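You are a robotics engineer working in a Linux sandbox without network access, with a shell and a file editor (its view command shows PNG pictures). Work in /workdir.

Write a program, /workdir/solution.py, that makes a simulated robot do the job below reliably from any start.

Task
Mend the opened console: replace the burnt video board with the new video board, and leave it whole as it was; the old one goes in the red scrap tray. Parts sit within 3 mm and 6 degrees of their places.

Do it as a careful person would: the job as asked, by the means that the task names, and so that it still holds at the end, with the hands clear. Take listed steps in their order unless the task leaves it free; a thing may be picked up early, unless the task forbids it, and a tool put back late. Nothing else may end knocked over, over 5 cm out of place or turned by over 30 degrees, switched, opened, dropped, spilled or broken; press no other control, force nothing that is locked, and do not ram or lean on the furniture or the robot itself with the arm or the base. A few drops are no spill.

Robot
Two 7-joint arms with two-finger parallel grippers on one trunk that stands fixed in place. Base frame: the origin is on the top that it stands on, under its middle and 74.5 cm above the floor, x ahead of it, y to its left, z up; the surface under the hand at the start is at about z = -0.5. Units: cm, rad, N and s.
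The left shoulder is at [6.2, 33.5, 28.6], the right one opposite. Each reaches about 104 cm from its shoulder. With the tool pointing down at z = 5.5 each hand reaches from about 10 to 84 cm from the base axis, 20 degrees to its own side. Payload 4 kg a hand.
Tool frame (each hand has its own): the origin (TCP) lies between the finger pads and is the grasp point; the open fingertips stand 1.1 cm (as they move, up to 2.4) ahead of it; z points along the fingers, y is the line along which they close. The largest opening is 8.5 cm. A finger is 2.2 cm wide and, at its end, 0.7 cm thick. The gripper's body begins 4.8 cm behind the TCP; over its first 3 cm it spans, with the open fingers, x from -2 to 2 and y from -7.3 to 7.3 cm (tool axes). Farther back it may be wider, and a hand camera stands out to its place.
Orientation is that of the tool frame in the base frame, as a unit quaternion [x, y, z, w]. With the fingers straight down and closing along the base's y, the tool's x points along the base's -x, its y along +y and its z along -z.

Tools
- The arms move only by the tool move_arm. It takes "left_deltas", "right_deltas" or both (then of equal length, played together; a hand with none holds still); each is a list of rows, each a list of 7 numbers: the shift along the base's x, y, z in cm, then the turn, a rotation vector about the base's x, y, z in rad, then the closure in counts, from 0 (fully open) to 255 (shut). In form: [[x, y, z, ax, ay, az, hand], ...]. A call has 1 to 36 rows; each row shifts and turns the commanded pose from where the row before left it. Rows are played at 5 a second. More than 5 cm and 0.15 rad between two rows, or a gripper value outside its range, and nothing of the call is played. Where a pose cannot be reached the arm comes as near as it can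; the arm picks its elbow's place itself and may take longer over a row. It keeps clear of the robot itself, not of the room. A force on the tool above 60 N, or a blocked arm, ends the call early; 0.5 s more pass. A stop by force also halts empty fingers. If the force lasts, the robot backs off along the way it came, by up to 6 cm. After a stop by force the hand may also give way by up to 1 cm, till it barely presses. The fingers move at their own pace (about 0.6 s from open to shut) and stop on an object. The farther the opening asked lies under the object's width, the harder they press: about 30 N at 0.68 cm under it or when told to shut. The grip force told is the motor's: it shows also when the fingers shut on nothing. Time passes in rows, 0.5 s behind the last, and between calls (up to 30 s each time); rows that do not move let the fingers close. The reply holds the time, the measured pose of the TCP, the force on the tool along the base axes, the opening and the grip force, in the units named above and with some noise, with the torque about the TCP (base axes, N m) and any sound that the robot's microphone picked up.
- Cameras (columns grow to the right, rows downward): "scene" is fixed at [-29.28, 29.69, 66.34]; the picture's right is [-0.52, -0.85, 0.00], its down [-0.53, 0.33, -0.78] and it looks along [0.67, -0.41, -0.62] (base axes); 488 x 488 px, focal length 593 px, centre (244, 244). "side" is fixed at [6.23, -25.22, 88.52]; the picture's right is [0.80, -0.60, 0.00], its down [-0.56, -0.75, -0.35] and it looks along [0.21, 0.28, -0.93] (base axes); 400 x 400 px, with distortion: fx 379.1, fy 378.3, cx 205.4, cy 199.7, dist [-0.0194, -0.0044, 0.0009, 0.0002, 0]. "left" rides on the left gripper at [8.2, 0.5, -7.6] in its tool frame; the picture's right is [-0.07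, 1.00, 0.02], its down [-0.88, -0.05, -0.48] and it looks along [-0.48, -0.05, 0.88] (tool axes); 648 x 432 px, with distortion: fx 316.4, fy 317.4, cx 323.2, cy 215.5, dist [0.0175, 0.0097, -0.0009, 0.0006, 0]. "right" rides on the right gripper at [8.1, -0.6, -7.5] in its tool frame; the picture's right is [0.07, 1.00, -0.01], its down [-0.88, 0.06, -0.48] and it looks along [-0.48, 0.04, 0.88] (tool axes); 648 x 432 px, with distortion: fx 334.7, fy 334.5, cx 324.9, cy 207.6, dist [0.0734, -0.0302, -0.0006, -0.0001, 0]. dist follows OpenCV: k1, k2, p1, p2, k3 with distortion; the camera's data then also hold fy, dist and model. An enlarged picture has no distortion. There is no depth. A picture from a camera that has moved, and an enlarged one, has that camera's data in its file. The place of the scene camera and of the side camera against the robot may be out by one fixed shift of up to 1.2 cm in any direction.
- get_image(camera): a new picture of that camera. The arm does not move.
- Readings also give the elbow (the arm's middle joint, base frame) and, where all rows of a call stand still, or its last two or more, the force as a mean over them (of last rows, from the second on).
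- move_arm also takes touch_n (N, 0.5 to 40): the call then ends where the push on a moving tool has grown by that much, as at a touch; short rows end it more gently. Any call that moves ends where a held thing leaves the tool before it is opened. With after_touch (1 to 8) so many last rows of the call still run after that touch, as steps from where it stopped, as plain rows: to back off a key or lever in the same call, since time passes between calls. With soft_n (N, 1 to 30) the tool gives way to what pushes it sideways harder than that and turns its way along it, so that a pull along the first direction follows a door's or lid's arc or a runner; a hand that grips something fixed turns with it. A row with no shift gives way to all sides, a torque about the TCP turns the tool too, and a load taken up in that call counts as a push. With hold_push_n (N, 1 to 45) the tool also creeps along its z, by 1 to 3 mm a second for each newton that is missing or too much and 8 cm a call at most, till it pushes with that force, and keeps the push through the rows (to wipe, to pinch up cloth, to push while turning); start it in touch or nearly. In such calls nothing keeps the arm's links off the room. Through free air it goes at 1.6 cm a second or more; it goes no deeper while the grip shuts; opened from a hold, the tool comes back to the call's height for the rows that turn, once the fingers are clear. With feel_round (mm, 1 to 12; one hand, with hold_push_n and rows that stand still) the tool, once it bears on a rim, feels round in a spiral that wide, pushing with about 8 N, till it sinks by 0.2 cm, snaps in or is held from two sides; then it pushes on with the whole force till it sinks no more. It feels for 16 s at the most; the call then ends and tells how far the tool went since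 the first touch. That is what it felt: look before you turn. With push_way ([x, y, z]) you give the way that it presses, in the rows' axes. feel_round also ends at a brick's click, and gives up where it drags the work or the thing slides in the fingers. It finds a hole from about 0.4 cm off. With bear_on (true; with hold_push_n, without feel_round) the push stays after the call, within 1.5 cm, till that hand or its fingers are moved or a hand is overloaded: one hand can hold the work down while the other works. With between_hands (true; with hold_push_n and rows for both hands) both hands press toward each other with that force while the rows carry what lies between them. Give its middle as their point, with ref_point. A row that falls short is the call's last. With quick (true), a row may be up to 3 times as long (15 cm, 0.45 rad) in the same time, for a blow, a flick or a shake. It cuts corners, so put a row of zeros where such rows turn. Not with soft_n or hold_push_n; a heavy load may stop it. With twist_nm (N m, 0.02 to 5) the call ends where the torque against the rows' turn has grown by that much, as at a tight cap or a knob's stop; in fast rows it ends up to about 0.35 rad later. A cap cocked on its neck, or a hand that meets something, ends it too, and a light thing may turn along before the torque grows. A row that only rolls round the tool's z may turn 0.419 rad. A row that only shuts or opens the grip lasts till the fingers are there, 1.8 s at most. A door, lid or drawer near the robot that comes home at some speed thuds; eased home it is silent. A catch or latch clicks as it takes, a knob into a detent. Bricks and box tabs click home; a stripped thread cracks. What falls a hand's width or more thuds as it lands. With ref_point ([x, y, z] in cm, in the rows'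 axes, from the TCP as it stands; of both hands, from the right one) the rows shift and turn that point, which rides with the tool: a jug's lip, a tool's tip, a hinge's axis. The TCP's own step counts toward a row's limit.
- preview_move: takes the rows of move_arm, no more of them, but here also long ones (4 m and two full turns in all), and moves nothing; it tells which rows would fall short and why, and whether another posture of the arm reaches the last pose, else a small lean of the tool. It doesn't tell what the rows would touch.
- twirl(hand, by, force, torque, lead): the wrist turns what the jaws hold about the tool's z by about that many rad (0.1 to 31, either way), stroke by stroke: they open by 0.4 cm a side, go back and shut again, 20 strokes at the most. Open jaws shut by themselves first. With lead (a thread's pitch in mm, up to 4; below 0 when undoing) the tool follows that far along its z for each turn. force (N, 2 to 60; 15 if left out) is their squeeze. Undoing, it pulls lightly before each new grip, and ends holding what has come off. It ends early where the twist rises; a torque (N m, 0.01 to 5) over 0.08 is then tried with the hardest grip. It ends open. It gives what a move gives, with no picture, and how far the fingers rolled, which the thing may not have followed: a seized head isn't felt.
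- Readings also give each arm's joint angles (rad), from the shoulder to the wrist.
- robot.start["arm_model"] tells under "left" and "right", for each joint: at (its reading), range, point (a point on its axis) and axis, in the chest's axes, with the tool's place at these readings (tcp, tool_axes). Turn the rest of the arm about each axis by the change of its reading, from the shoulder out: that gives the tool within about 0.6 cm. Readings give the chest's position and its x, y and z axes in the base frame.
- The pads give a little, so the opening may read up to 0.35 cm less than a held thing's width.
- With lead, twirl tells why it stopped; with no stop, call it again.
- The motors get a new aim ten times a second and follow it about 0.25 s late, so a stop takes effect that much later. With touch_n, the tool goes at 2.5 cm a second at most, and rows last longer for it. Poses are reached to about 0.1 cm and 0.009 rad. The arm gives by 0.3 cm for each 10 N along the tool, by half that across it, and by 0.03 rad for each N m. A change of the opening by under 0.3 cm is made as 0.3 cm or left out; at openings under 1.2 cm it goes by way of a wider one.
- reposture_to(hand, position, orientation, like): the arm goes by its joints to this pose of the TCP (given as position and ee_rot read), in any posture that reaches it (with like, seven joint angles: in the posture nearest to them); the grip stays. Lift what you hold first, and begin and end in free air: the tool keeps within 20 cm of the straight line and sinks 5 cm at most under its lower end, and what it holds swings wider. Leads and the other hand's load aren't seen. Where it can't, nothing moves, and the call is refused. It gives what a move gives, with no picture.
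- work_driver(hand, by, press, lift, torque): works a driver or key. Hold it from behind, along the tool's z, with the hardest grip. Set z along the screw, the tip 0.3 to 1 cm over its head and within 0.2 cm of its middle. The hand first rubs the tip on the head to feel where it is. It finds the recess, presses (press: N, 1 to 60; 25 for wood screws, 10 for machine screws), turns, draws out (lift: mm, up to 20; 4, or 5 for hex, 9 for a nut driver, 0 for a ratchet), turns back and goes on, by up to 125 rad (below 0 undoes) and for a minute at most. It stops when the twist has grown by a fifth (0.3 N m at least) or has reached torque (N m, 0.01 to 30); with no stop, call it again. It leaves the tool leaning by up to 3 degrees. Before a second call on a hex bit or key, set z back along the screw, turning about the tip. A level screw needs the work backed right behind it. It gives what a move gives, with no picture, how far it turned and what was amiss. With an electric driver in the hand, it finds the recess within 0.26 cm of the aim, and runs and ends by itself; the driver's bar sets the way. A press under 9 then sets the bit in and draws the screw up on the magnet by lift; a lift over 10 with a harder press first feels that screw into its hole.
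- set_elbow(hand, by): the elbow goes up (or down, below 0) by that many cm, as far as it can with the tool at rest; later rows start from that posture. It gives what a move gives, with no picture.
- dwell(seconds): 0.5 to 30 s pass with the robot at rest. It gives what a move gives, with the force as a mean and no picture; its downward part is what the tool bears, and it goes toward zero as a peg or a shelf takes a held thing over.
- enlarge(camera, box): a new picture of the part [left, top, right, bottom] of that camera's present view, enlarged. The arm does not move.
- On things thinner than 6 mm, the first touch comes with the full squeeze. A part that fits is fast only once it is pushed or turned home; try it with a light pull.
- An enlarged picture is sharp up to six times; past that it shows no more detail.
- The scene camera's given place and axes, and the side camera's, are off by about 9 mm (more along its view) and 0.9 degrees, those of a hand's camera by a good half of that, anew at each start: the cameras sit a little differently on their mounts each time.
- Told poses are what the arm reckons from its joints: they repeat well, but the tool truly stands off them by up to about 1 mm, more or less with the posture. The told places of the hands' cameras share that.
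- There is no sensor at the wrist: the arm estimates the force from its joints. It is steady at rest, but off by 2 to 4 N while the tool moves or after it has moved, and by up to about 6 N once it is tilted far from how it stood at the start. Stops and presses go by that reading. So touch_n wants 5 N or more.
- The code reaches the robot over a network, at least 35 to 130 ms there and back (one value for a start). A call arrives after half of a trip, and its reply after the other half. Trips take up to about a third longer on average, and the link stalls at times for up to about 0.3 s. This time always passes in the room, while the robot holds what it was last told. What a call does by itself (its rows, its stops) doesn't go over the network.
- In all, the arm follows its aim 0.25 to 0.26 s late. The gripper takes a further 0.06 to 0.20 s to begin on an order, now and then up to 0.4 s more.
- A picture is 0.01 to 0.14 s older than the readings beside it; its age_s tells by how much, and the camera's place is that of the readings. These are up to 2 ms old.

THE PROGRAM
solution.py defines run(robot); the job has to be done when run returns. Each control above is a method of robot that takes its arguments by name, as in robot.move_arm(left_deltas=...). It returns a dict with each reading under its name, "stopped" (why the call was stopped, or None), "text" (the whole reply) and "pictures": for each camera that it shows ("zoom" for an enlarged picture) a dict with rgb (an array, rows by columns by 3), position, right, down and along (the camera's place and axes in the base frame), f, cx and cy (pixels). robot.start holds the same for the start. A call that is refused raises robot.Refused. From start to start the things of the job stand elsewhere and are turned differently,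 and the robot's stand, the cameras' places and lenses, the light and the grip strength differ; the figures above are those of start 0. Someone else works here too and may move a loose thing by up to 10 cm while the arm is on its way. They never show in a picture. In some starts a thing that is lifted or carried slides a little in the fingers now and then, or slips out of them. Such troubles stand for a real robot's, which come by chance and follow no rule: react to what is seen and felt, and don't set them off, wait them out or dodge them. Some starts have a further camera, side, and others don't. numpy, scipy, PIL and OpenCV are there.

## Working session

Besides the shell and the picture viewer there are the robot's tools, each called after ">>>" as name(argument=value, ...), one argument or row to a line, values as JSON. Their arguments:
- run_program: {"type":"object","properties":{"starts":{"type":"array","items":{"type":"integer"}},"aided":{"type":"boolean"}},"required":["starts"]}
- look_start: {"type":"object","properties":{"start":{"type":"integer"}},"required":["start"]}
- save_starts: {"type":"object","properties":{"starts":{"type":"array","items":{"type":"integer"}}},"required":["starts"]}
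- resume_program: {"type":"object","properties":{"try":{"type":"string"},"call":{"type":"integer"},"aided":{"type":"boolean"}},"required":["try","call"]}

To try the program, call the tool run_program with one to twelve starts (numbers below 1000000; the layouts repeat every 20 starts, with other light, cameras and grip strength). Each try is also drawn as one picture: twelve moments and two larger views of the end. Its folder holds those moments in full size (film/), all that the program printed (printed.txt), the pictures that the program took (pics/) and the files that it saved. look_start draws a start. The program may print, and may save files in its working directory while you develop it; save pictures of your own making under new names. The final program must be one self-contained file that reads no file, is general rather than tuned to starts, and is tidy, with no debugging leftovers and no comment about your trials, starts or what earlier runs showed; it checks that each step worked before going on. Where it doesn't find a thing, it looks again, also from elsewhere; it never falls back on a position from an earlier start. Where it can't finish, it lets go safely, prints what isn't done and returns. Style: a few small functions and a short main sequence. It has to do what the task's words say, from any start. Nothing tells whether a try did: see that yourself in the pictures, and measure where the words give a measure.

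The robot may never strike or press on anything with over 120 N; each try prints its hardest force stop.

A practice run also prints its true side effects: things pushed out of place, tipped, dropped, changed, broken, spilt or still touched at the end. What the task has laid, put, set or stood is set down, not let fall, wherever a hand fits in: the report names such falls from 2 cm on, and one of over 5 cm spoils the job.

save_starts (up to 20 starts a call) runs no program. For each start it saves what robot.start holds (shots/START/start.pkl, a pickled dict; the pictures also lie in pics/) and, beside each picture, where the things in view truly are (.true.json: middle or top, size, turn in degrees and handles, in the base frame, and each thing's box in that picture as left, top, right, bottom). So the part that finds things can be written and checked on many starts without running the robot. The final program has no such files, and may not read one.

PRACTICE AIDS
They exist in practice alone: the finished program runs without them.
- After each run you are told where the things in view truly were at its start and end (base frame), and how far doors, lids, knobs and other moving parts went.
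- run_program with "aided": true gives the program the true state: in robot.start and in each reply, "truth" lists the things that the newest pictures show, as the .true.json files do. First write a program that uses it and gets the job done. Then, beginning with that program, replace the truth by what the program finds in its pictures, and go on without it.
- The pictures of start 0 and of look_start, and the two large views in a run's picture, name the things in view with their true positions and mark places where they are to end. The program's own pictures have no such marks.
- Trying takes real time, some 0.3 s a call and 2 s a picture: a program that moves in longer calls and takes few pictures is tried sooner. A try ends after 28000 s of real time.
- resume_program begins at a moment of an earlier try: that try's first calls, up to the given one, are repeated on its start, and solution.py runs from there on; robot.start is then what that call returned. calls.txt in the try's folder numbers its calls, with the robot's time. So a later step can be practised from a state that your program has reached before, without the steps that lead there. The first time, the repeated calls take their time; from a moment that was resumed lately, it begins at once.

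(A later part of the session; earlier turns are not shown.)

```bash
cd /workdir && ls . dev runs | head -120 && cat src/a_geometry.py src/b_vision.py
```

```text
.:
__pycache__
dev
pics
runs
shots
solution.py
src
start0

dev:
build.sh
col.py
common.py
debug.py
dist.py
e1.py
e2.py
e3.py
e4.py
e5.py
e6.py
ed.py
g1.py
g2.py
lg.sh
lib.py
mont.py
t1.py
t2.py
t3.py
t4.py
t5.py
t6.py
top.py
v.py
vis0.py

runs:
002_start0
005_start0
006_start0
007_start0
008_start0
009_start0
010_start0
011_start0
012_start0
013_start0
013_start1
013_start11
013_start18
014_start1
014_start11
014_start18
014_start2
014_start3
014_start4
014_start5
014_start6
"""Replace the burnt video board of an opened console.

Lengths are in cm, poses are 4 x 4 matrices in the base frame. A part's frame lies in the middle
of its underside, with x along its length and the video port or window toward -y. The console's
frame is that of the seated shield can.
"""
from contextlib import suppress
from itertools import product

import cv2
import numpy as np
from numpy.linalg import inv, norm
from scipy.optimize import least_squares
from scipy.spatial import ConvexHull, cKDTree
from scipy.spatial.transform import Rotation

UP = np.array([0.0, 0.0, 1.0])


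class Trouble(Exception):
    """A step did not work out."""


# ---------------------------------------------------------------- poses

def frame(position=(0, 0, 0), rotvec=(0, 0, 0)):
    pose = np.eye(4)
    pose[:3, :3] = cv2.Rodrigues(np.array(rotvec, float))[0]
    pose[:3, 3] = position
    return pose


def shift(x=0.0, y=0.0, z=0.0):
    return frame((x, y, z))


def turn(x=0.0, y=0.0, z=0.0):
    return frame(rotvec=(x, y, z))


def place(pose, points):
    return np.asarray(points, float) @ pose[:3, :3].T + pose[:3, 3]


def unit(vectors):
    return vectors / (norm(vectors, axis=-1, keepdims=True) + 1e-12)


def heading(pose):
    return np.arctan2(pose[1, 0], pose[0, 0])


def level(position, yaw):
    return frame(position, (0, 0, yaw))


def raised(pose, height):
    """The pose, lifted to that height if it is lower."""
    return shift(z=max(0.0, height - pose[2, 3])) @ pose


def tilt(pose):
    return np.arccos(np.clip(pose[2, 2], -1, 1))


def difference(start, end):
    """Shift and rotation vector that lead from one pose to another."""
    rotation = Rotation.from_matrix(end[:3, :3] @ start[:3, :3].T)
    return end[:3, 3] - start[:3, 3], rotation.as_rotvec()


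def close(one, other, cm, rad):
    way, rotvec = difference(one, other)
    return norm(way) <= cm and norm(rotvec) <= rad


def circle(count):
    return np.linspace(-np.pi, np.pi, count, endpoint=False)


def square_grid(pose, cells, cell):
    """Points of the pose's x-y plane, so many cells to each side of its origin."""
    x, y = np.meshgrid(*[np.arange(-cells, cells + 1) * cell] * 2)
    return place(pose, np.stack([x, y, 0 * x], -1))


# ---------------------------------------------------------------- shapes

class Shape:
    """A thing made of boxes (colour, x range, y range, z range, edge radius) and level circles."""

    def __init__(self, boxes, circles=(), scale=1.0):
        self.boxes, self.circles, self.scale = boxes, circles, scale
        self.colours = [box[0] for box in boxes]
        self.low, self.high = scale * np.array([box[1:4] for box in boxes]).transpose(2, 0, 1)
        self.middle = (self.low.min(0) + self.high.max(0)) / 2
        self.radius = norm(self.high.max(0) - self.middle)
        self.corners = np.array([corner for low, high in zip(self.low, self.high)
                                 for corner in product(*zip(low, high))])

    def scaled(self, scale):
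        return Shape(self.boxes, self.circles, scale)

    def resting(self, attitude, spot):
        """The pose in which the thing, so turned, lies on a level top with its middle over spot."""
        rotation = attitude[:3, :3]
        pose = attitude.copy()
        pose[:3, 3] = spot - rotation @ self.middle
        pose[2, 3] = spot[2] - (self.corners @ rotation[2]).min()
        return pose

    def covers(self, pose, points, rim=0.0):
        """Which of the boxes lie under or over each point, give or take a rim."""
        points = place(inv(pose), points)[..., None, :2]
        return np.maximum(self.low[:, :2] - points, points - self.high[:, :2]).max(-1) < rim

    def first_hit(self, pose, eye, points):
        """For rays from the eye to the points: the box met first (-1: none), and at what share."""
        back = inv(pose)
        start = place(back, eye)
        rate = (1 / (place(back, points) - start + 1e-9)).T
        first, index = np.full(rate.shape[1:], np.inf), np.full(rate.shape[1:], -1)
        for number, (low, high) in enumerate(zip(self.low - start, self.high - start)):
            slabs = [(r * a, r * b) for r, a, b in zip(rate, low, high)]
            enter = np.maximum.reduce([np.minimum(*slab) for slab in slabs])
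            leave = np.minimum.reduce([np.maximum(*slab) for slab in slabs])
            met = (enter < leave) & (leave > 0) & (enter < first)
            first[met], index[met] = enter[met], number
        return index.T, first.T

    def edges(self, eye, spacing=0.09):
        """Points and tangents of the edges that face an eye, all in the thing's own frame."""
        points, tangents = [], []
        for box, low, high in zip(self.boxes, self.low, self.high):
            radius = box[4] * self.scale
            ends = np.array([low + radius, high - radius])
            for axis, i, j in product(range(3), (0, 1), (0, 1)):
                a, b = (axis + 1) % 3, (axis + 2) % 3
                outward = np.zeros(3)
                outward[[a, b]] = 2 * i - 1, 2 * j - 1
                along = np.arange(ends[0, axis] + spacing, ends[1, axis] - spacing / 2, spacing)
                line = np.zeros((len(along), 3))
                line[:, axis], line[:, a], line[:, b] = along, ends[i, a], ends[j, b]
                seen = [(eye[a] - ends[i, a]) * outward[a], (eye[b] - ends[j, b]) * outward[b]]
                if max(seen) > 0:
                    side = unit(np.cross(np.eye(3)[axis], eye - line))
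                    side = unit(outward) if min(seen) > 0 else side * np.sign(side @ outward)[:, None]
                    points.append(line + radius * side)
                    tangents.append(np.tile(np.eye(3)[axis], (len(line), 1)))
        ring = np.c_[np.cos(circle(28)), np.sin(circle(28)), np.zeros(28)]
        for *middle, radius in self.scale * np.reshape(self.circles, (-1, 4)):
            points.append(middle + radius * ring)
            tangents.append(np.cross(UP, ring))
        return np.concatenate(points), np.concatenate(tangents)


def video_board(card_colour, block_colour):
    return Shape([(card_colour, (-2.2, 2.2), (-1.5, 1.5), (0, 0.16), 0),
                  (block_colour, (-1.6, 1.6), (-0.21, 1.2), (0.15, 1.34), 0.08),
                  ("grey", (-0.82, 0.82), (-1.5, -0.54), (0.16, 0.85), 0)],
                 circles=[(-1.7, -0.8, 0.16, 0.21), (1.7, -0.8, 0.16, 0.21)])


NEW_BOARD = video_board("blue", "cream")
BURNT_BOARD = video_board("charred", "stained")
CAN = Shape([("grey", (-2.7, 2.7), (-2.1, 2.1), (0, 2.1), 0.08)])
CAN_VENTS = np.array([(0.6 * i, 0.6 * j, 2.1) for j in range(-2, 3) for i in range(-3, 4)])
SOCKET = Shape([("grey", (-2, 2), (-1.3, 1.3), (0, 0.28), 0.03),
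                ("grey", (-1.34, 1.34), (0.21, 0.82), (0.28, 0.285), 0)],
               circles=[(-1.7, -0.8, 0.98, 0.095), (1.7, -0.8, 0.98, 0.095)])
CONSOLE = Shape([("green", (-17.1, 7.1), (-2.7, 14.5), (-0.1, 0.0), 0),
                 ("grey", (-17.5, 7.5), (-3.1, 14.9), (-1.7, -0.05), 0),
                 ("grey", (-16.2, -7.0), (-1.8, 8.2), (0, 0.3), 0),
                 ("grey", (-16.3, -5.7), (10.0, 13.8), (0, 2.6), 0),
                 ("yellow", (-13.6, -8.4), (10.6, 13.1), (2.5, 2.65), 0),
                 ("grey", (0.0, 5.0), (7.8, 12.8), (0, 3.2), 0),
                 ("grey", (-2.4, 2.4), (-1.8, 1.8), (0, 1.65), 0)])
TRAY = Shape([("red", (-5.5, 5.5), (-4.5, 4.5), (0, 2.4), 0)])
SOCKET_TOP = 0.3
CASE_DEPTH = 1.7


# ---------------------------------------------------------------- pictures

def ramp(values, zero, one):
    return np.clip((values - zero) / (one - zero), 0, 1)


def likeness(rgb):
    """How much each pixel looks like each named colour, from 0 to 1."""
    red, green, blue = np.log(rgb.astype(np.float32) + 8).transpose(2, 0, 1)
    cool, bluish = green - red, blue - green
    light = green - np.median(green)
    plain = ramp(abs(cool), 0.25, 0.13)
    colours = {
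        "mat": ramp(cool, 0.12, 0.2) * ramp(bluish, -0.26, -0.18) * ramp(bluish, 0.26, 0.18),
        "green": 0.4 * ramp(cool, 0, 0.1) + 0.6 * ramp(cool, 0.1, 0.3) * ramp(bluish, -0.1, -0.25),
        "blue": ramp(bluish - 0.25 * cool, 0.04, 0.2) * ramp(cool, -0.3, -0.15),
        "red": ramp(cool, -0.4, -0.6) * ramp(bluish - 0.5 * cool, -0.05, 0.1),
        "yellow": ramp(bluish, -0.65, -0.9) * ramp(abs(cool + 0.1), 0.35, 0.25),
        "brown": ramp(cool, -0.2, -0.35) * ramp(bluish - 0.5 * cool, 0.05, -0.05),
        "grey": plain * ramp(abs(bluish + 0.05), 0.35, 0.2),
        "cream": plain * ramp(abs(bluish + 0.2), 0.3, 0.15) * ramp(light, -0.9, -0.4),
    }
    burnt = np.maximum(colours["brown"], 0.7 * plain * ramp(light, -0.3, -0.7))
    colours["charred"] = np.maximum(burnt, colours["blue"])
    colours["stained"] = np.maximum(burnt, colours["cream"])
    return colours


class Picture:
    """A picture freed of distortion, with the pose of its camera."""

    def __init__(self, data):
        self.rgb = np.ascontiguousarray(data["rgb"], np.uint8)
        self.focal = np.array([data["f"], data.get("fy", data["f"])])
        self.centre = np.array([data["cx"], data["cy"]]) - 0.5
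        axes = Rotation.from_matrix(np.c_[data["right"], data["down"], data["along"]])
        self.pose = frame(data["position"], axes.as_rotvec())
        self.screens = []
        if data.get("dist") is not None:
            lens = np.r_[np.c_[np.diag(self.focal), self.centre], [UP]]
            self.rgb = cv2.undistort(self.rgb, lens, np.array(data["dist"], float))

    @property
    def eye(self):
        return self.pose[:3, 3]

    def project(self, points):
        seen = place(inv(self.pose), points)
        return seen[..., :2] / np.maximum(seen[..., 2:], 0.01) * self.focal + self.centre

    def pixels_per_cm(self, point):
        return self.focal[0] / max(place(inv(self.pose), point)[2], 1.0)

    def sample(self, pixels, blur=0.6):
        smooth = cv2.GaussianBlur(self.rgb.astype(np.float32), (0, 0), blur)
        return cv2.remap(smooth, pixels.astype(np.float32), None, cv2.INTER_LINEAR,
                         borderMode=cv2.BORDER_REPLICATE)

    def shows(self, points):
        """Which points lie within the picture and not behind the fingers or their load."""
        pixels = self.project(points)
        shown = ((pixels > 3) & (pixels < np.array(self.rgb.shape[1::-1]) - 4)).all(-1)
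        for shape, pose in self.screens:
            shown &= shape.first_hit(pose, self.eye, points)[1] > 1
        return shown

    def colours_at(self, grid):
        """Colour likeness at a grid of points, and which of them are in view."""
        cell = norm(grid[0, 1] - grid[0, 0]) * self.pixels_per_cm(grid.mean((0, 1)))
        return likeness(self.sample(self.project(grid), np.clip(cell / 3, 0.5, 3))), self.shows(grid)


# ---------------------------------------------------------------- finding things

class Mat:
    """The job mat as far as it has been seen. The things of the job lie on it."""

    def __init__(self, pictures):
        self.height = 0.0
        self.outline = np.zeros((0, 2))
        for picture in pictures:
            self.extend(picture)

    def extend(self, picture, cell=0.5):
        grid = square_grid(shift(40, 0, self.height), 130, cell)
        colours, shown = picture.colours_at(grid)
        mask = ((colours["mat"] > 0.5) & shown).astype(np.uint8)
        count, labels = cv2.connectedComponents(cv2.morphologyEx(mask, cv2.MORPH_OPEN, np.ones((5, 5))))
        for patch in (grid[labels == label, :2] for label in range(1, count)):
            joined = self.holds(patch).sum() * cell ** 2 > 20
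            if joined or (not picture.screens and len(patch) * cell ** 2 > 200):
                points = np.concatenate([self.outline, patch])
                self.outline = points[ConvexHull(points).vertices]

    def holds(self, points):
        if not len(self.outline):
            return np.zeros(points.shape[:-1], bool)
        sides = ConvexHull(self.outline).equations
        return (points[..., :2] @ sides[:, :2].T + sides[:, 2]).max(-1) < 0

    @property
    def middle(self):
        return np.r_[(self.outline.min(0) + self.outline.max(0)) / 2, self.height]

    def spots(self, spacing):
        grid = square_grid(frame(self.middle), int(45 / spacing), spacing)
        return grid[self.holds(grid)]


def match_colours(shape, picture, spot, reach, attitudes, allowed=None):
    """Slide the thing, in each attitude, round a spot: (score, pose) pairs, the best first."""
    cells = 24
    cell = 1.1 * shape.radius / cells
    slide = int(reach / cell) + 1
    grid = square_grid(frame(spot + UP * (shape.middle[2] - shape.low[:, 2].min())),
                       cells + slide, cell)
    colours, shown = picture.colours_at(grid)
    if allowed:
        shown &= allowed(grid)
    votes = {name: ((2 * colours[name] - 0.8) * shown).astype(np.float32) for name in shape.colours}
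    footprint = np.prod(np.ptp(shape.corners, axis=0)[:2]) / cell ** 2
    found = []
    for attitude in attitudes:
        pose = shape.resting(attitude, spot)
        boxes = shape.first_hit(pose, picture.eye, grid[slide:-slide, slide:-slide])[0]
        names = np.array(shape.colours + [""])[boxes]
        scores = sum(cv2.matchTemplate(vote, (names == name).astype(np.float32), cv2.TM_CCORR)
                     for name, vote in votes.items())
        _, best, _, (column, row) = cv2.minMaxLoc(scores)
        found.append((best / footprint, shift((column - slide) * cell, (row - slide) * cell) @ pose))
    return sorted(found, key=lambda pair: -pair[0])


def nearest_edges(shape, picture, pose, reach):
    """Visible edge points of the thing, their normals in the picture and the edges found there."""
    points, tangents = shape.edges(place(inv(pose), picture.eye))
    world = place(pose, points)
    seen = picture.shows(world) & (shape.first_hit(pose, picture.eye, world)[1] > 0.985)
    points, tangents = points[seen], tangents[seen]
    if len(points) < 30:
        raise Trouble("too little of the part is in view")
    pixels = picture.project(world[seen])
    along = unit(picture.project(place(pose, points + 0.01 * tangents)) - pixels)
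    normals = along[:, ::-1] * (1, -1)
    density = picture.pixels_per_cm(pose[:3, 3])
    steps = np.arange(-int(reach * density) - 3, int(reach * density) + 4)
    across = pixels[:, None] + steps[:, None] * normals[:, None]
    strips = np.concatenate([across + k * 0.02 * density * along[:, None] for k in (-1, 0, 1)])
    profile = np.log(picture.sample(strips, 0.8) + 40).reshape(3, *across.shape[:2], 3).mean(0)
    slope = norm(profile[:, 2:] - profile[:, :-2], axis=2)
    before, here, after = slope[:, :-2], slope[:, 1:-1], slope[:, 2:]
    steps = steps[2:-2]
    merit = np.sqrt(here) * np.exp(-(steps / (reach * density)) ** 2)
    best = np.arange(len(points)), (merit * (here >= before) * (here >= after)).argmax(1)
    bend = np.maximum(2 * here[best] - before[best] - after[best], 1e-6)
    offsets = steps[best[1]] + np.clip((after[best] - before[best]) / bend / 2, -1, 1)
    return points, normals / density, pixels + offsets[:, None] * normals, here[best] > 0.07


def fit_edges(shape, picture, guess, reach, tilt_play):
    """Fit the thing's edges to the picture: (share of the edges that agree, pose).

    The guess may be off by reach (cm) and tilted by tilt_play (rad).
    """
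    play = np.array([1, 1, 1, tilt_play, tilt_play, 0.3])
    change = np.zeros(6)

    def posed(values):
        return guess @ frame(values[:3], values[3:])

    for span in np.geomspace(reach, 0.05, 7):
        points, normals, targets, clear = nearest_edges(shape, picture, posed(change), span)

        def gaps(values):
            return ((picture.project(place(posed(values), points)) - targets) * normals).sum(1)

        slopes = np.array([gaps(change + 1e-4 * step) - gaps(change) for step in np.eye(6)]).T / 1e-4
        stiffness = np.diag((2 * span / play) ** 2)
        for _ in range(4):
            gap = gaps(change)
            weighted = slopes.T * clear / (1 + (3 * gap / span) ** 2)
            change -= np.linalg.solve(weighted @ slopes + stiffness,
                                      weighted @ gap + stiffness @ change)
    return np.mean(clear & (abs(gaps(change)) < 0.025)), posed(change)


def dark_spots(picture, size):
    """Middles of the round dark spots that are about that many pixels wide."""
    grey = cv2.GaussianBlur(picture.rgb.mean(2).astype(np.float32), (0, 0), max(0.6, size / 10))
    window = np.ones((int(size * 1.5) | 1,) * 2, np.uint8)
    ground = cv2.morphologyEx(grey, cv2.MORPH_CLOSE, window)
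    dark = (ground - grey) / (ground + 8)
    mask = (dark > 0.12) & (dark > 0.5 * cv2.dilate(dark, window))
    _, _, stats, middles = cv2.connectedComponentsWithStats(mask.astype(np.uint8))
    wide, tall, area = stats[:, 2:].T
    return middles[(area > 0.2 * size ** 2) & (area > 0.5 * wide * tall)
                   & (np.maximum(wide, tall) < 1.8 * size)]


def find_vents(picture, near):
    """The grid of vents on the can's top: (points of CAN_VENTS, their pixels), or None."""
    spots = dark_spots(picture, 0.2 * picture.pixels_per_cm(near))
    if len(spots) < 32:
        return None
    tree, grid = cKDTree(spots), np.round(CAN_VENTS[:, :2] / 0.6)
    for middle, neighbours in zip(spots, tree.query(spots, 5)[1]):
        for a, b in product(spots[neighbours[1:]] - middle, repeat=2):
            if a[1] * b[0] - a[0] * b[1] < 0.7 * norm(a) * norm(b):
                continue
            expected = middle + grid @ (a, b)
            for ring, needed in ((1, 8), (2, 21), (3, 32)):
                gaps, index = tree.query(expected)
                used = (gaps < 0.25 * min(norm(a), norm(b))) & (abs(grid).max(1) <= ring)
                if used.sum() < needed:
                    break
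                warp = cv2.findHomography(grid[used], spots[index[used]])[0]
                expected = cv2.perspectiveTransform(grid[None], warp)[0]
            else:
                return CAN_VENTS[used], spots[index[used]]
    return None


def vents_like(picture, guess):
    """The vents, numbered the way round that is nearest to the guessed pose of the can."""
    found = find_vents(picture, place(guess, CAN_VENTS.mean(0)))
    if found is None:
        raise Trouble("the shield can is not where it was expected")
    points, pixels = found
    expected = picture.project(place(guess, points))
    if ((expected - expected.mean(0)) * pixels).sum() < 0:
        points = points * (-1, -1, 1)
    return points, pixels


def fit_vents(picture, guess, scale):
    """The pose of the can from one picture."""
    points, pixels = vents_like(picture, guess)
    fit = least_squares(lambda v: (picture.project(place(guess @ frame(v[:3], v[3:]), points * scale))
                                   - pixels).ravel(), np.zeros(6))
    return guess @ frame(fit.x[:3], fit.x[3:])


def fit_camera(views, guess):
    """From several views of the level can: the camera's error on its mount, can pose and scale."""
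    def gaps(v):
        error, can = frame(v[:3], v[3:6]), level(v[6:9], v[9])
        result = [v[:3] / 3, v[3:6] / 0.05]
        for picture, points, pixels in views:
            as_told = picture.pose @ inv(error) @ inv(picture.pose) @ can
            gap = picture.project(place(as_told, points * v[10])) - pixels
            result.append((gap - 0.97 * gap.mean(0)).ravel())  # a whole view shares the arm's error
        return np.concatenate(result)

    fit = least_squares(gaps, np.r_[np.zeros(6), guess[:3, 3], heading(guess), 1.0])
    if np.std(fit.fun) > 0.3 or norm(fit.x[:3]) > 2:
        raise Trouble("the views of the shield can disagree")
    return frame(fit.x[:3], fit.x[3:6]), level(fit.x[6:9], fit.x[9]), fit.x[10]
```

```bash
cd /workdir && cat src/c_things.py src/d_arms.py
```

```text
# ---------------------------------------------------------------- the things of the job

HEADINGS = [turn(z=angle) for angle in circle(36)]
TILTS = [turn(x, y) for x in (-0.6, -0.3, 0, 0.3, 0.6) for y in (-0.25, 0, 0.25)]
DOWN = turn(x=np.pi)


def fingertip(opening):
    """How far the fingertips stand ahead of the TCP."""
    return np.sqrt(5.75 ** 2 - (opening / 2 - 0.55) ** 2) - 3.3


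class Thing:
    """A thing and the pose in which it was last seen."""

    def __init__(self, name, shape):
        self.name, self.shape, self.pose = name, shape, None

    @property
    def middle(self):
        return place(self.pose, self.shape.middle)

    def spot(self, hand, ground, reach):
        """Find the thing by its colours, near a point of the ground."""
        picture = hand.zoom(self, ground, self.shape.radius + reach)
        score, pose = match_colours(self.shape, picture, ground, reach, HEADINGS)[0]
        if score < 0.4:
            raise Trouble(f"the {self.name} is not where it was expected")
        self.pose = pose


class Part(Thing):
    """A thing that sits in the console's seat, so high over the main board."""

    def __init__(self, name, shape, seat_height):
        super().__init__(name, shape)
        self.seat_height = seat_height

    def seat(self, console):
        return console @ shift(z=self.seat_height * self.shape.scale)

    def spot(self, hand, ground, reach):
        super().spot(hand, ground, reach)
        self.measure(hand)

    def guesses(self, picture):
        """Starts for the edge fit: first as if little had changed, then by the colours."""
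        yield self.pose, 0.12, 0.002
        yield self.pose, 0.3, 0.002
        yield self.pose, 0.25, 0.3
        ground = np.r_[self.middle[:2], place(self.pose, self.shape.corners)[:, 2].min()]
        attitudes = [self.pose @ turn(z=yaw) @ lean for lean in TILTS for yaw in (-0.17, 0, 0.17)]
        for _, pose in match_colours(self.shape, picture, ground, 1.5, attitudes)[:5]:
            yield pose, 0.25, 0.3
            yield frame(unit(picture.eye - pose[:3, 3])) @ pose, 0.25, 0.3

    def measure(self, hand):
        """Bring the pose up to date with a close look."""
        picture = hand.zoom(self, self.middle, self.shape.radius + 0.3)
        fits = []
        for guess in self.guesses(picture):
            fits.append(fit_edges(self.shape, picture, *guess))
            if fits[-1][0] > 0.8:
                break
        share, pose = max(fits, key=lambda fit: fit[0])
        if share < 0.55:
            raise Trouble(f"the {self.name} is not where it was expected")
        self.pose = pose


class Board(Part):
    """A video board. It is held by the ends of its block."""
    length, grip_point, leeway = 3.2, (0, 0.65, 0.54), 1.0


class Can(Part):
    """The shield can. It is held by its ends and told by its vents."""
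    length, grip_point, leeway = 5.4, (0, 0, 0.95), 1.4

    def spot(self, hand, ground, reach):
        guess = level(ground, heading(self.pose))
        self.pose = fit_vents(hand.zoom(self, ground + UP, reach + 2), guess, self.shape.scale)

    def measure(self, hand):
        self.pose = fit_vents(hand.zoom(self, self.middle, 3.5), self.pose, self.shape.scale)


def grips(part):
    """The two poses of the tool on a part: camera on the side of the port, and opposite."""
    scale = part.shape.scale
    point = scale * np.array(part.grip_point) + UP * fingertip(scale * part.length)
    return [level(point, yaw) @ DOWN for yaw in (-np.pi / 2, np.pi / 2)]


# ---------------------------------------------------------------- arms

UPPER_ARM, FOREARM, HAND_LENGTH = 42.08, 31.43, 30.95
HAND_BALLS = np.array([(0, 4.3, -6, 2.7), (0, -4.3, -6, 2.7), (0, 0, -9, 4.2), (0, 0, -14, 4.6),
                       (0, 0, -20, 4.6), (0, 0, -26, 5), (8.7, 0, -8.7, 2.6), (5.5, 2.5, -16.5, 3),
                       (5.5, -2.5, -16.5, 3), (-4.5, 0, -12, 2.5)])
STAND_BALLS = np.array([(0, 0, 6, 9)] + [(6, y, z, 7) for y in (-33, 33) for z in (4, 14, 24)])
AMPLE_ROOM = 4.0
SIDEWAYS_STIFFNESS = 50.0
TOUCH = 6
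SHUT = 255


def gap(balls, others):
    """The least distance between two sets of balls (x, y, z, radius)."""
    return (norm(balls[:, None, :3] - others[:, :3], axis=2) - balls[:, 3:] - others[:, 3]).min()


def choose(options, room):
    """The option that leaves the most room."""
    rooms = [room(option) for option in options]
    if max(rooms, default=-np.inf) < -3:
        raise Trouble("there is no safe way to get there")
    return options[np.argmax(rooms)]


class Arm:
    """The geometry of one arm, always with its elbow up."""

    def __init__(self, start, side, mat):
        self.mat = mat
        self.mirror = 1 if side == "left" else -1
        model = start["arm_model"][side]
        self.shoulder = np.array(model["point"][0]) * (1, 1, 0) + start["chest position"]
        self.wrist_limits = np.minimum(np.array(model["range"])[4:, 1], (1.7, np.pi, np.pi))
        self.walls = None

    def bound_room(self):
        """Free room is a funnel over the mat, as steep as the leaflet, and up to the shoulder."""
        ring = np.c_[np.cos(circle(12)), np.sin(circle(12))]
        foot = np.r_[self.mat.outline, self.mat.outline - 8 * unit(self.mat.middle[:2])]
        top = np.r_[(foot[:, None] + 10 * ring).reshape(-1, 2), self.shoulder[:2] + 10 * ring]
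        corners = [np.c_[layer, np.full(len(layer), z)] for layer, z in ((foot, -2), (top, 25), (top, 99))]
        self.walls = ConvexHull(np.concatenate(corners)).equations

    def bearing(self, point):
        return np.arctan2(point[1] - self.shoulder[1], point[0] - self.shoulder[0])

    def stretch(self, pose):
        return norm(place(pose, -HAND_LENGTH * UP) - self.shoulder)

    def posture(self, pose):
        """The joint angles for a pose of the tool, and balls that cover the arm in it."""
        wrist, stretch = place(pose, -HAND_LENGTH * UP), self.stretch(pose)
        bend = np.arccos(np.clip((stretch ** 2 - UPPER_ARM ** 2 - FOREARM ** 2)
                                 / (2 * UPPER_ARM * FOREARM), -1, 1))
        pitch = (np.arccos((wrist - self.shoulder)[2] / stretch)
                 - np.arctan2(FOREARM * np.sin(bend), UPPER_ARM + FOREARM * np.cos(bend)))
        upper = level(self.shoulder, self.bearing(wrist)) @ turn(y=pitch)
        rest = inv(upper @ turn(y=bend)) @ pose @ turn(z=np.pi)
        way = -1 if rest[0, 2] < -4 * abs(rest[1, 2]) else 1
        angles = np.array([-self.bearing(wrist), pitch, 0, bend,
                           np.arctan2(way * rest[1, 2], way * rest[0, 2]), way * tilt(rest),
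                           np.arctan2(way * rest[2, 1], -way * rest[2, 0])])
        angles[::2] *= self.mirror
        elbow = place(upper, UPPER_ARM * UP)
        links = np.r_[np.linspace(self.shoulder, elbow, 7)[3:-1], np.linspace(elbow, wrist, 6)]
        return angles, np.r_[np.c_[links, np.full(len(links), 5.0)],
                             np.c_[place(pose, HAND_BALLS[:, :3]), HAND_BALLS[:, 3]]]

    def balls(self, poses):
        return np.concatenate([self.posture(pose)[1] for pose in poses])

    def room(self, poses):
        """How many cm the arm keeps from the walls, the stand and its limits in all these poses."""
        room = AMPLE_ROOM
        for pose in poses:
            angles, balls = self.posture(pose)
            room = min(room, 3 * (self.stretch(pose) - 27), 3 * (71.3 - self.stretch(pose)),
                       15 * (self.wrist_limits - abs(angles[4:])).min() - 5, gap(balls, STAND_BALLS) + 1,
                       -(balls[:, :3] @ self.walls[:, :3].T + self.walls[:, 3] + balls[:, 3:]).max())
        return room

    def roll(self, pose):
        return -self.mirror * self.posture(pose)[0][6]

    def over(self, position, roll):
        """The tool pointing down with the wrist so rolled. It leans only where reach demands."""
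        for lean in sorted(np.linspace(-0.6, 0.6, 25), key=abs):
            pose = level(position, self.bearing(position)) @ turn(y=lean) @ turn(z=roll) @ DOWN
            if 28.4 < self.stretch(pose) < 70:
                break
        return pose

    def route(self, start, end):
        """Poses along the straight way, with the wrist turning where there is most room."""
        way = end[:3, 3] - start[:3, 3]
        shares = np.linspace(0, 1, int(norm(way) / 10) + 2)
        first, last = np.clip([self.roll(start), self.roll(end)], -2.9, 2.9)
        return max(([self.over(start[:3, 3] + share * way, first + share ** delay * (last - first))
                     for share in shares] for delay in (1, 0.1, 10)), key=self.room)


class Hand(Arm):
    """One arm with its gripper and camera."""

    def __init__(self, robot, side, mat):
        super().__init__(robot.start, side, mat)
        self.robot, self.side = robot, side
        self.other = None
        self.closure = 0
        self.load, self.grip = None, None
        self.clicked = False
        self.note(robot.start)
        self.camera = Picture(robot.start["pictures"][side])
        self.camera.pose = inv(self.pose) @ self.camera.pose
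        self.camera_error = np.eye(4)

    def note(self, reply):
        rotvec = Rotation.from_quat(reply[self.side + "_ee_rot"]).as_rotvec()
        self.pose = frame(reply[self.side + "_position"], rotvec)
        self.width = reply[self.side + "_width"]
        self.force = np.array(reply[self.side + "_force"])
        self.clicked |= any(sound in str(reply.get("heard")) for sound in ("snap", "click", "pop"))
        if self.load:
            self.load.pose = self.pose @ inv(self.grip)

    def check_load(self):
        part = self.load
        if part and abs(self.width - part.length * part.shape.scale) > 0.5:
            self.load = None
            raise Trouble(f"the {part.name} is not between the fingers")

    def act(self, control, **arguments):
        """Run a control of the robot and tell whether it was stopped."""
        try:
            reply = control(**arguments)
        except self.robot.Refused as refusal:
            raise Trouble(f"a move was refused: {refusal}") from refusal
        for hand in (self, self.other):
            hand.note(reply)
        for hand in (self, self.other):
            hand.check_load()
        if reply["stopped"] and "touch_n" not in arguments:
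            raise Trouble(f"a move was stopped: {reply['stopped']}")
        return bool(reply["stopped"])

    def move(self, target, step=3.0, rest=1, **options):
        """Go straight to a pose and tell whether a touch ended the move."""
        way, rotvec = difference(self.pose, target)
        count = min(int(max(norm(way) / step, norm(rotvec) / 0.1)) + 1, 36 - rest)
        rows = [[*(np.r_[way, rotvec] / count).tolist(), self.closure]] * count
        rows += [[0] * 6 + [self.closure]] * rest
        return self.act(self.robot.move_arm, **{self.side + "_deltas": rows}, **options)

    def glide(self, target):
        """Go to a nearby pose by the joints, which keeps the elbow up."""
        start, (way, rotvec) = self.pose, difference(self.pose, target)
        count = int(max(norm(way) / 12, tilt(inv(start) @ target) / 0.35)) + 1
        if close(start, target, 0.2, 0.03):
            return
        for share in np.arange(1, count + 1) / count:
            pose = frame(start[:3, 3] + share * way, share * rotvec) @ frame(-start[:3, 3]) @ start
            self.act(self.robot.reposture_to, hand=self.side, position=pose[:3, 3].tolist(),
                     orientation=Rotation.from_matrix(pose[:3, :3]).as_quat().tolist(),
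                     like=self.posture(pose)[0].tolist())

    def strain(self, way):
        """Pull (1) or push (-1) harder and harder until something gives, then ease off."""
        start, slack, asked = self.pose, self.force, np.zeros(3)
        while (not self.clicked and abs(self.force[2]) < 44 and abs(asked[2]) < 3.5
               and abs(self.pose[2, 3] - start[2, 3]) < 0.4):
            step = 0.3 * way * UP + (self.force - slack) * (1, 1, 0) / SIDEWAYS_STIFFNESS
            self.move(frame(step) @ self.pose, step=0.1)
            asked += step
        self.move(frame((self.pose - start)[:3, 3] - asked) @ self.pose, step=0.3)

    def lift(self, height, **options):
        return self.move(shift(z=height) @ self.pose, **options)

    def open(self, width=8.5):
        closure = float(SHUT * (1 - min(width, 8.5) / 8.5))
        if closure != self.closure:
            self.closure = closure
            self.move(self.pose, rest=3)

    def travel(self, target, height=None, crowded=False):
        """Go up to a height, over to the target and down; the other hand steps aside first."""
        height = max(self.mat.height + 11 if height is None else height, self.pose[2, 3], target[2, 3])
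        route = self.route(raised(self.pose, height), raised(target, height)) + [target]
        if not crowded:
            self.other.step_aside(self.balls([self.pose] + route))
        for pose in route:
            self.glide(pose)
        self.move(target)

    def step_aside(self, swept):
        if self.load or gap(self.balls([self.pose]), swept) > 3:
            return
        places = [self.over(spot + height * UP, roll) for spot in self.mat.spots(7)
                  for height in (14, 24) for roll in (-2.2, -1.1, 0, 1.1, 2.2)]
        self.travel(choose(places, lambda pose: (
            min(self.room([pose]), gap(self.balls([pose]), swept) / 2 - 3) - self.effort(pose))),
            crowded=True)

    def effort(self, pose):
        return 0.01 * norm(pose[:3, 3] - self.pose[:3, 3]) + 0.2 * abs(self.roll(pose) - self.roll(self.pose))

    def viewpoint(self, point, distance, yaw, pitch=0.0):
        """The pose from which the camera looks straight at a point."""
        aim = place(self.camera.pose, distance * UP)
        return level(point, yaw) @ turn(y=-pitch) @ DOWN @ frame(-aim)

    def best_view(self, point, distance):
        views = [self.viewpoint(point, distance, yaw, pitch)
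                 for pitch in (0, 0.25, -0.25) for yaw in circle(16)]
        return choose(views, lambda pose: self.room([pose]) - self.effort(pose) - 4 * tilt(pose @ DOWN))

    def picture(self, data, subject=None):
        """A picture of this hand's camera, knowing what the fingers and their load hide."""
        picture = Picture(data)
        picture.pose = picture.pose @ self.camera_error
        half = self.width / 2
        fingers = Shape([("grey", (-1.2, 1.2), sides, (-4, fingertip(self.width) + 0.1), 0)
                         for sides in ((half - 0.05, half + 1), (-half - 1, 0.05 - half))]
                        + [("grey", (-2, 2), (-7.3, 7.3), (-9, -2), 0)])
        picture.screens = [(fingers, self.pose)]
        if self.load and self.load is not subject:
            picture.screens.append((self.load.shape, self.load.pose))
        return picture

    def look(self):
        return self.picture(self.robot.get_image(camera=self.side)["pictures"][self.side])

    def zoom(self, subject, point, radius):
        """An enlarged picture of what lies within a radius of a point."""
        point = place(inv(self.pose), point)
        size = np.array(self.camera.rgb.shape[1::-1])
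        half = size * np.clip(radius * self.camera.pixels_per_cm(point) / size[1], 1 / 12, 1 / 2)
        middle = np.clip(self.camera.project(point), half, size - half)
        box = np.r_[middle - half, middle + half].astype(int).tolist()
        reply = self.robot.enlarge(camera=self.side, box=box)
        return self.picture(reply["pictures"]["zoom"], subject)

    def grasp(self, part):
        self.open(0)
        self.load, self.grip = part, inv(part.pose) @ self.pose
        self.check_load()

    def look_at_load(self):
        """See how the load really sits in the fingers."""
        self.load.measure(self)
        self.grip = inv(self.load.pose) @ self.pose

    def release(self):
        part, self.load = self.load, None
        self.open(self.width + part.leeway)
        self.move(self.pose @ shift(z=-3), step=1.0)
```

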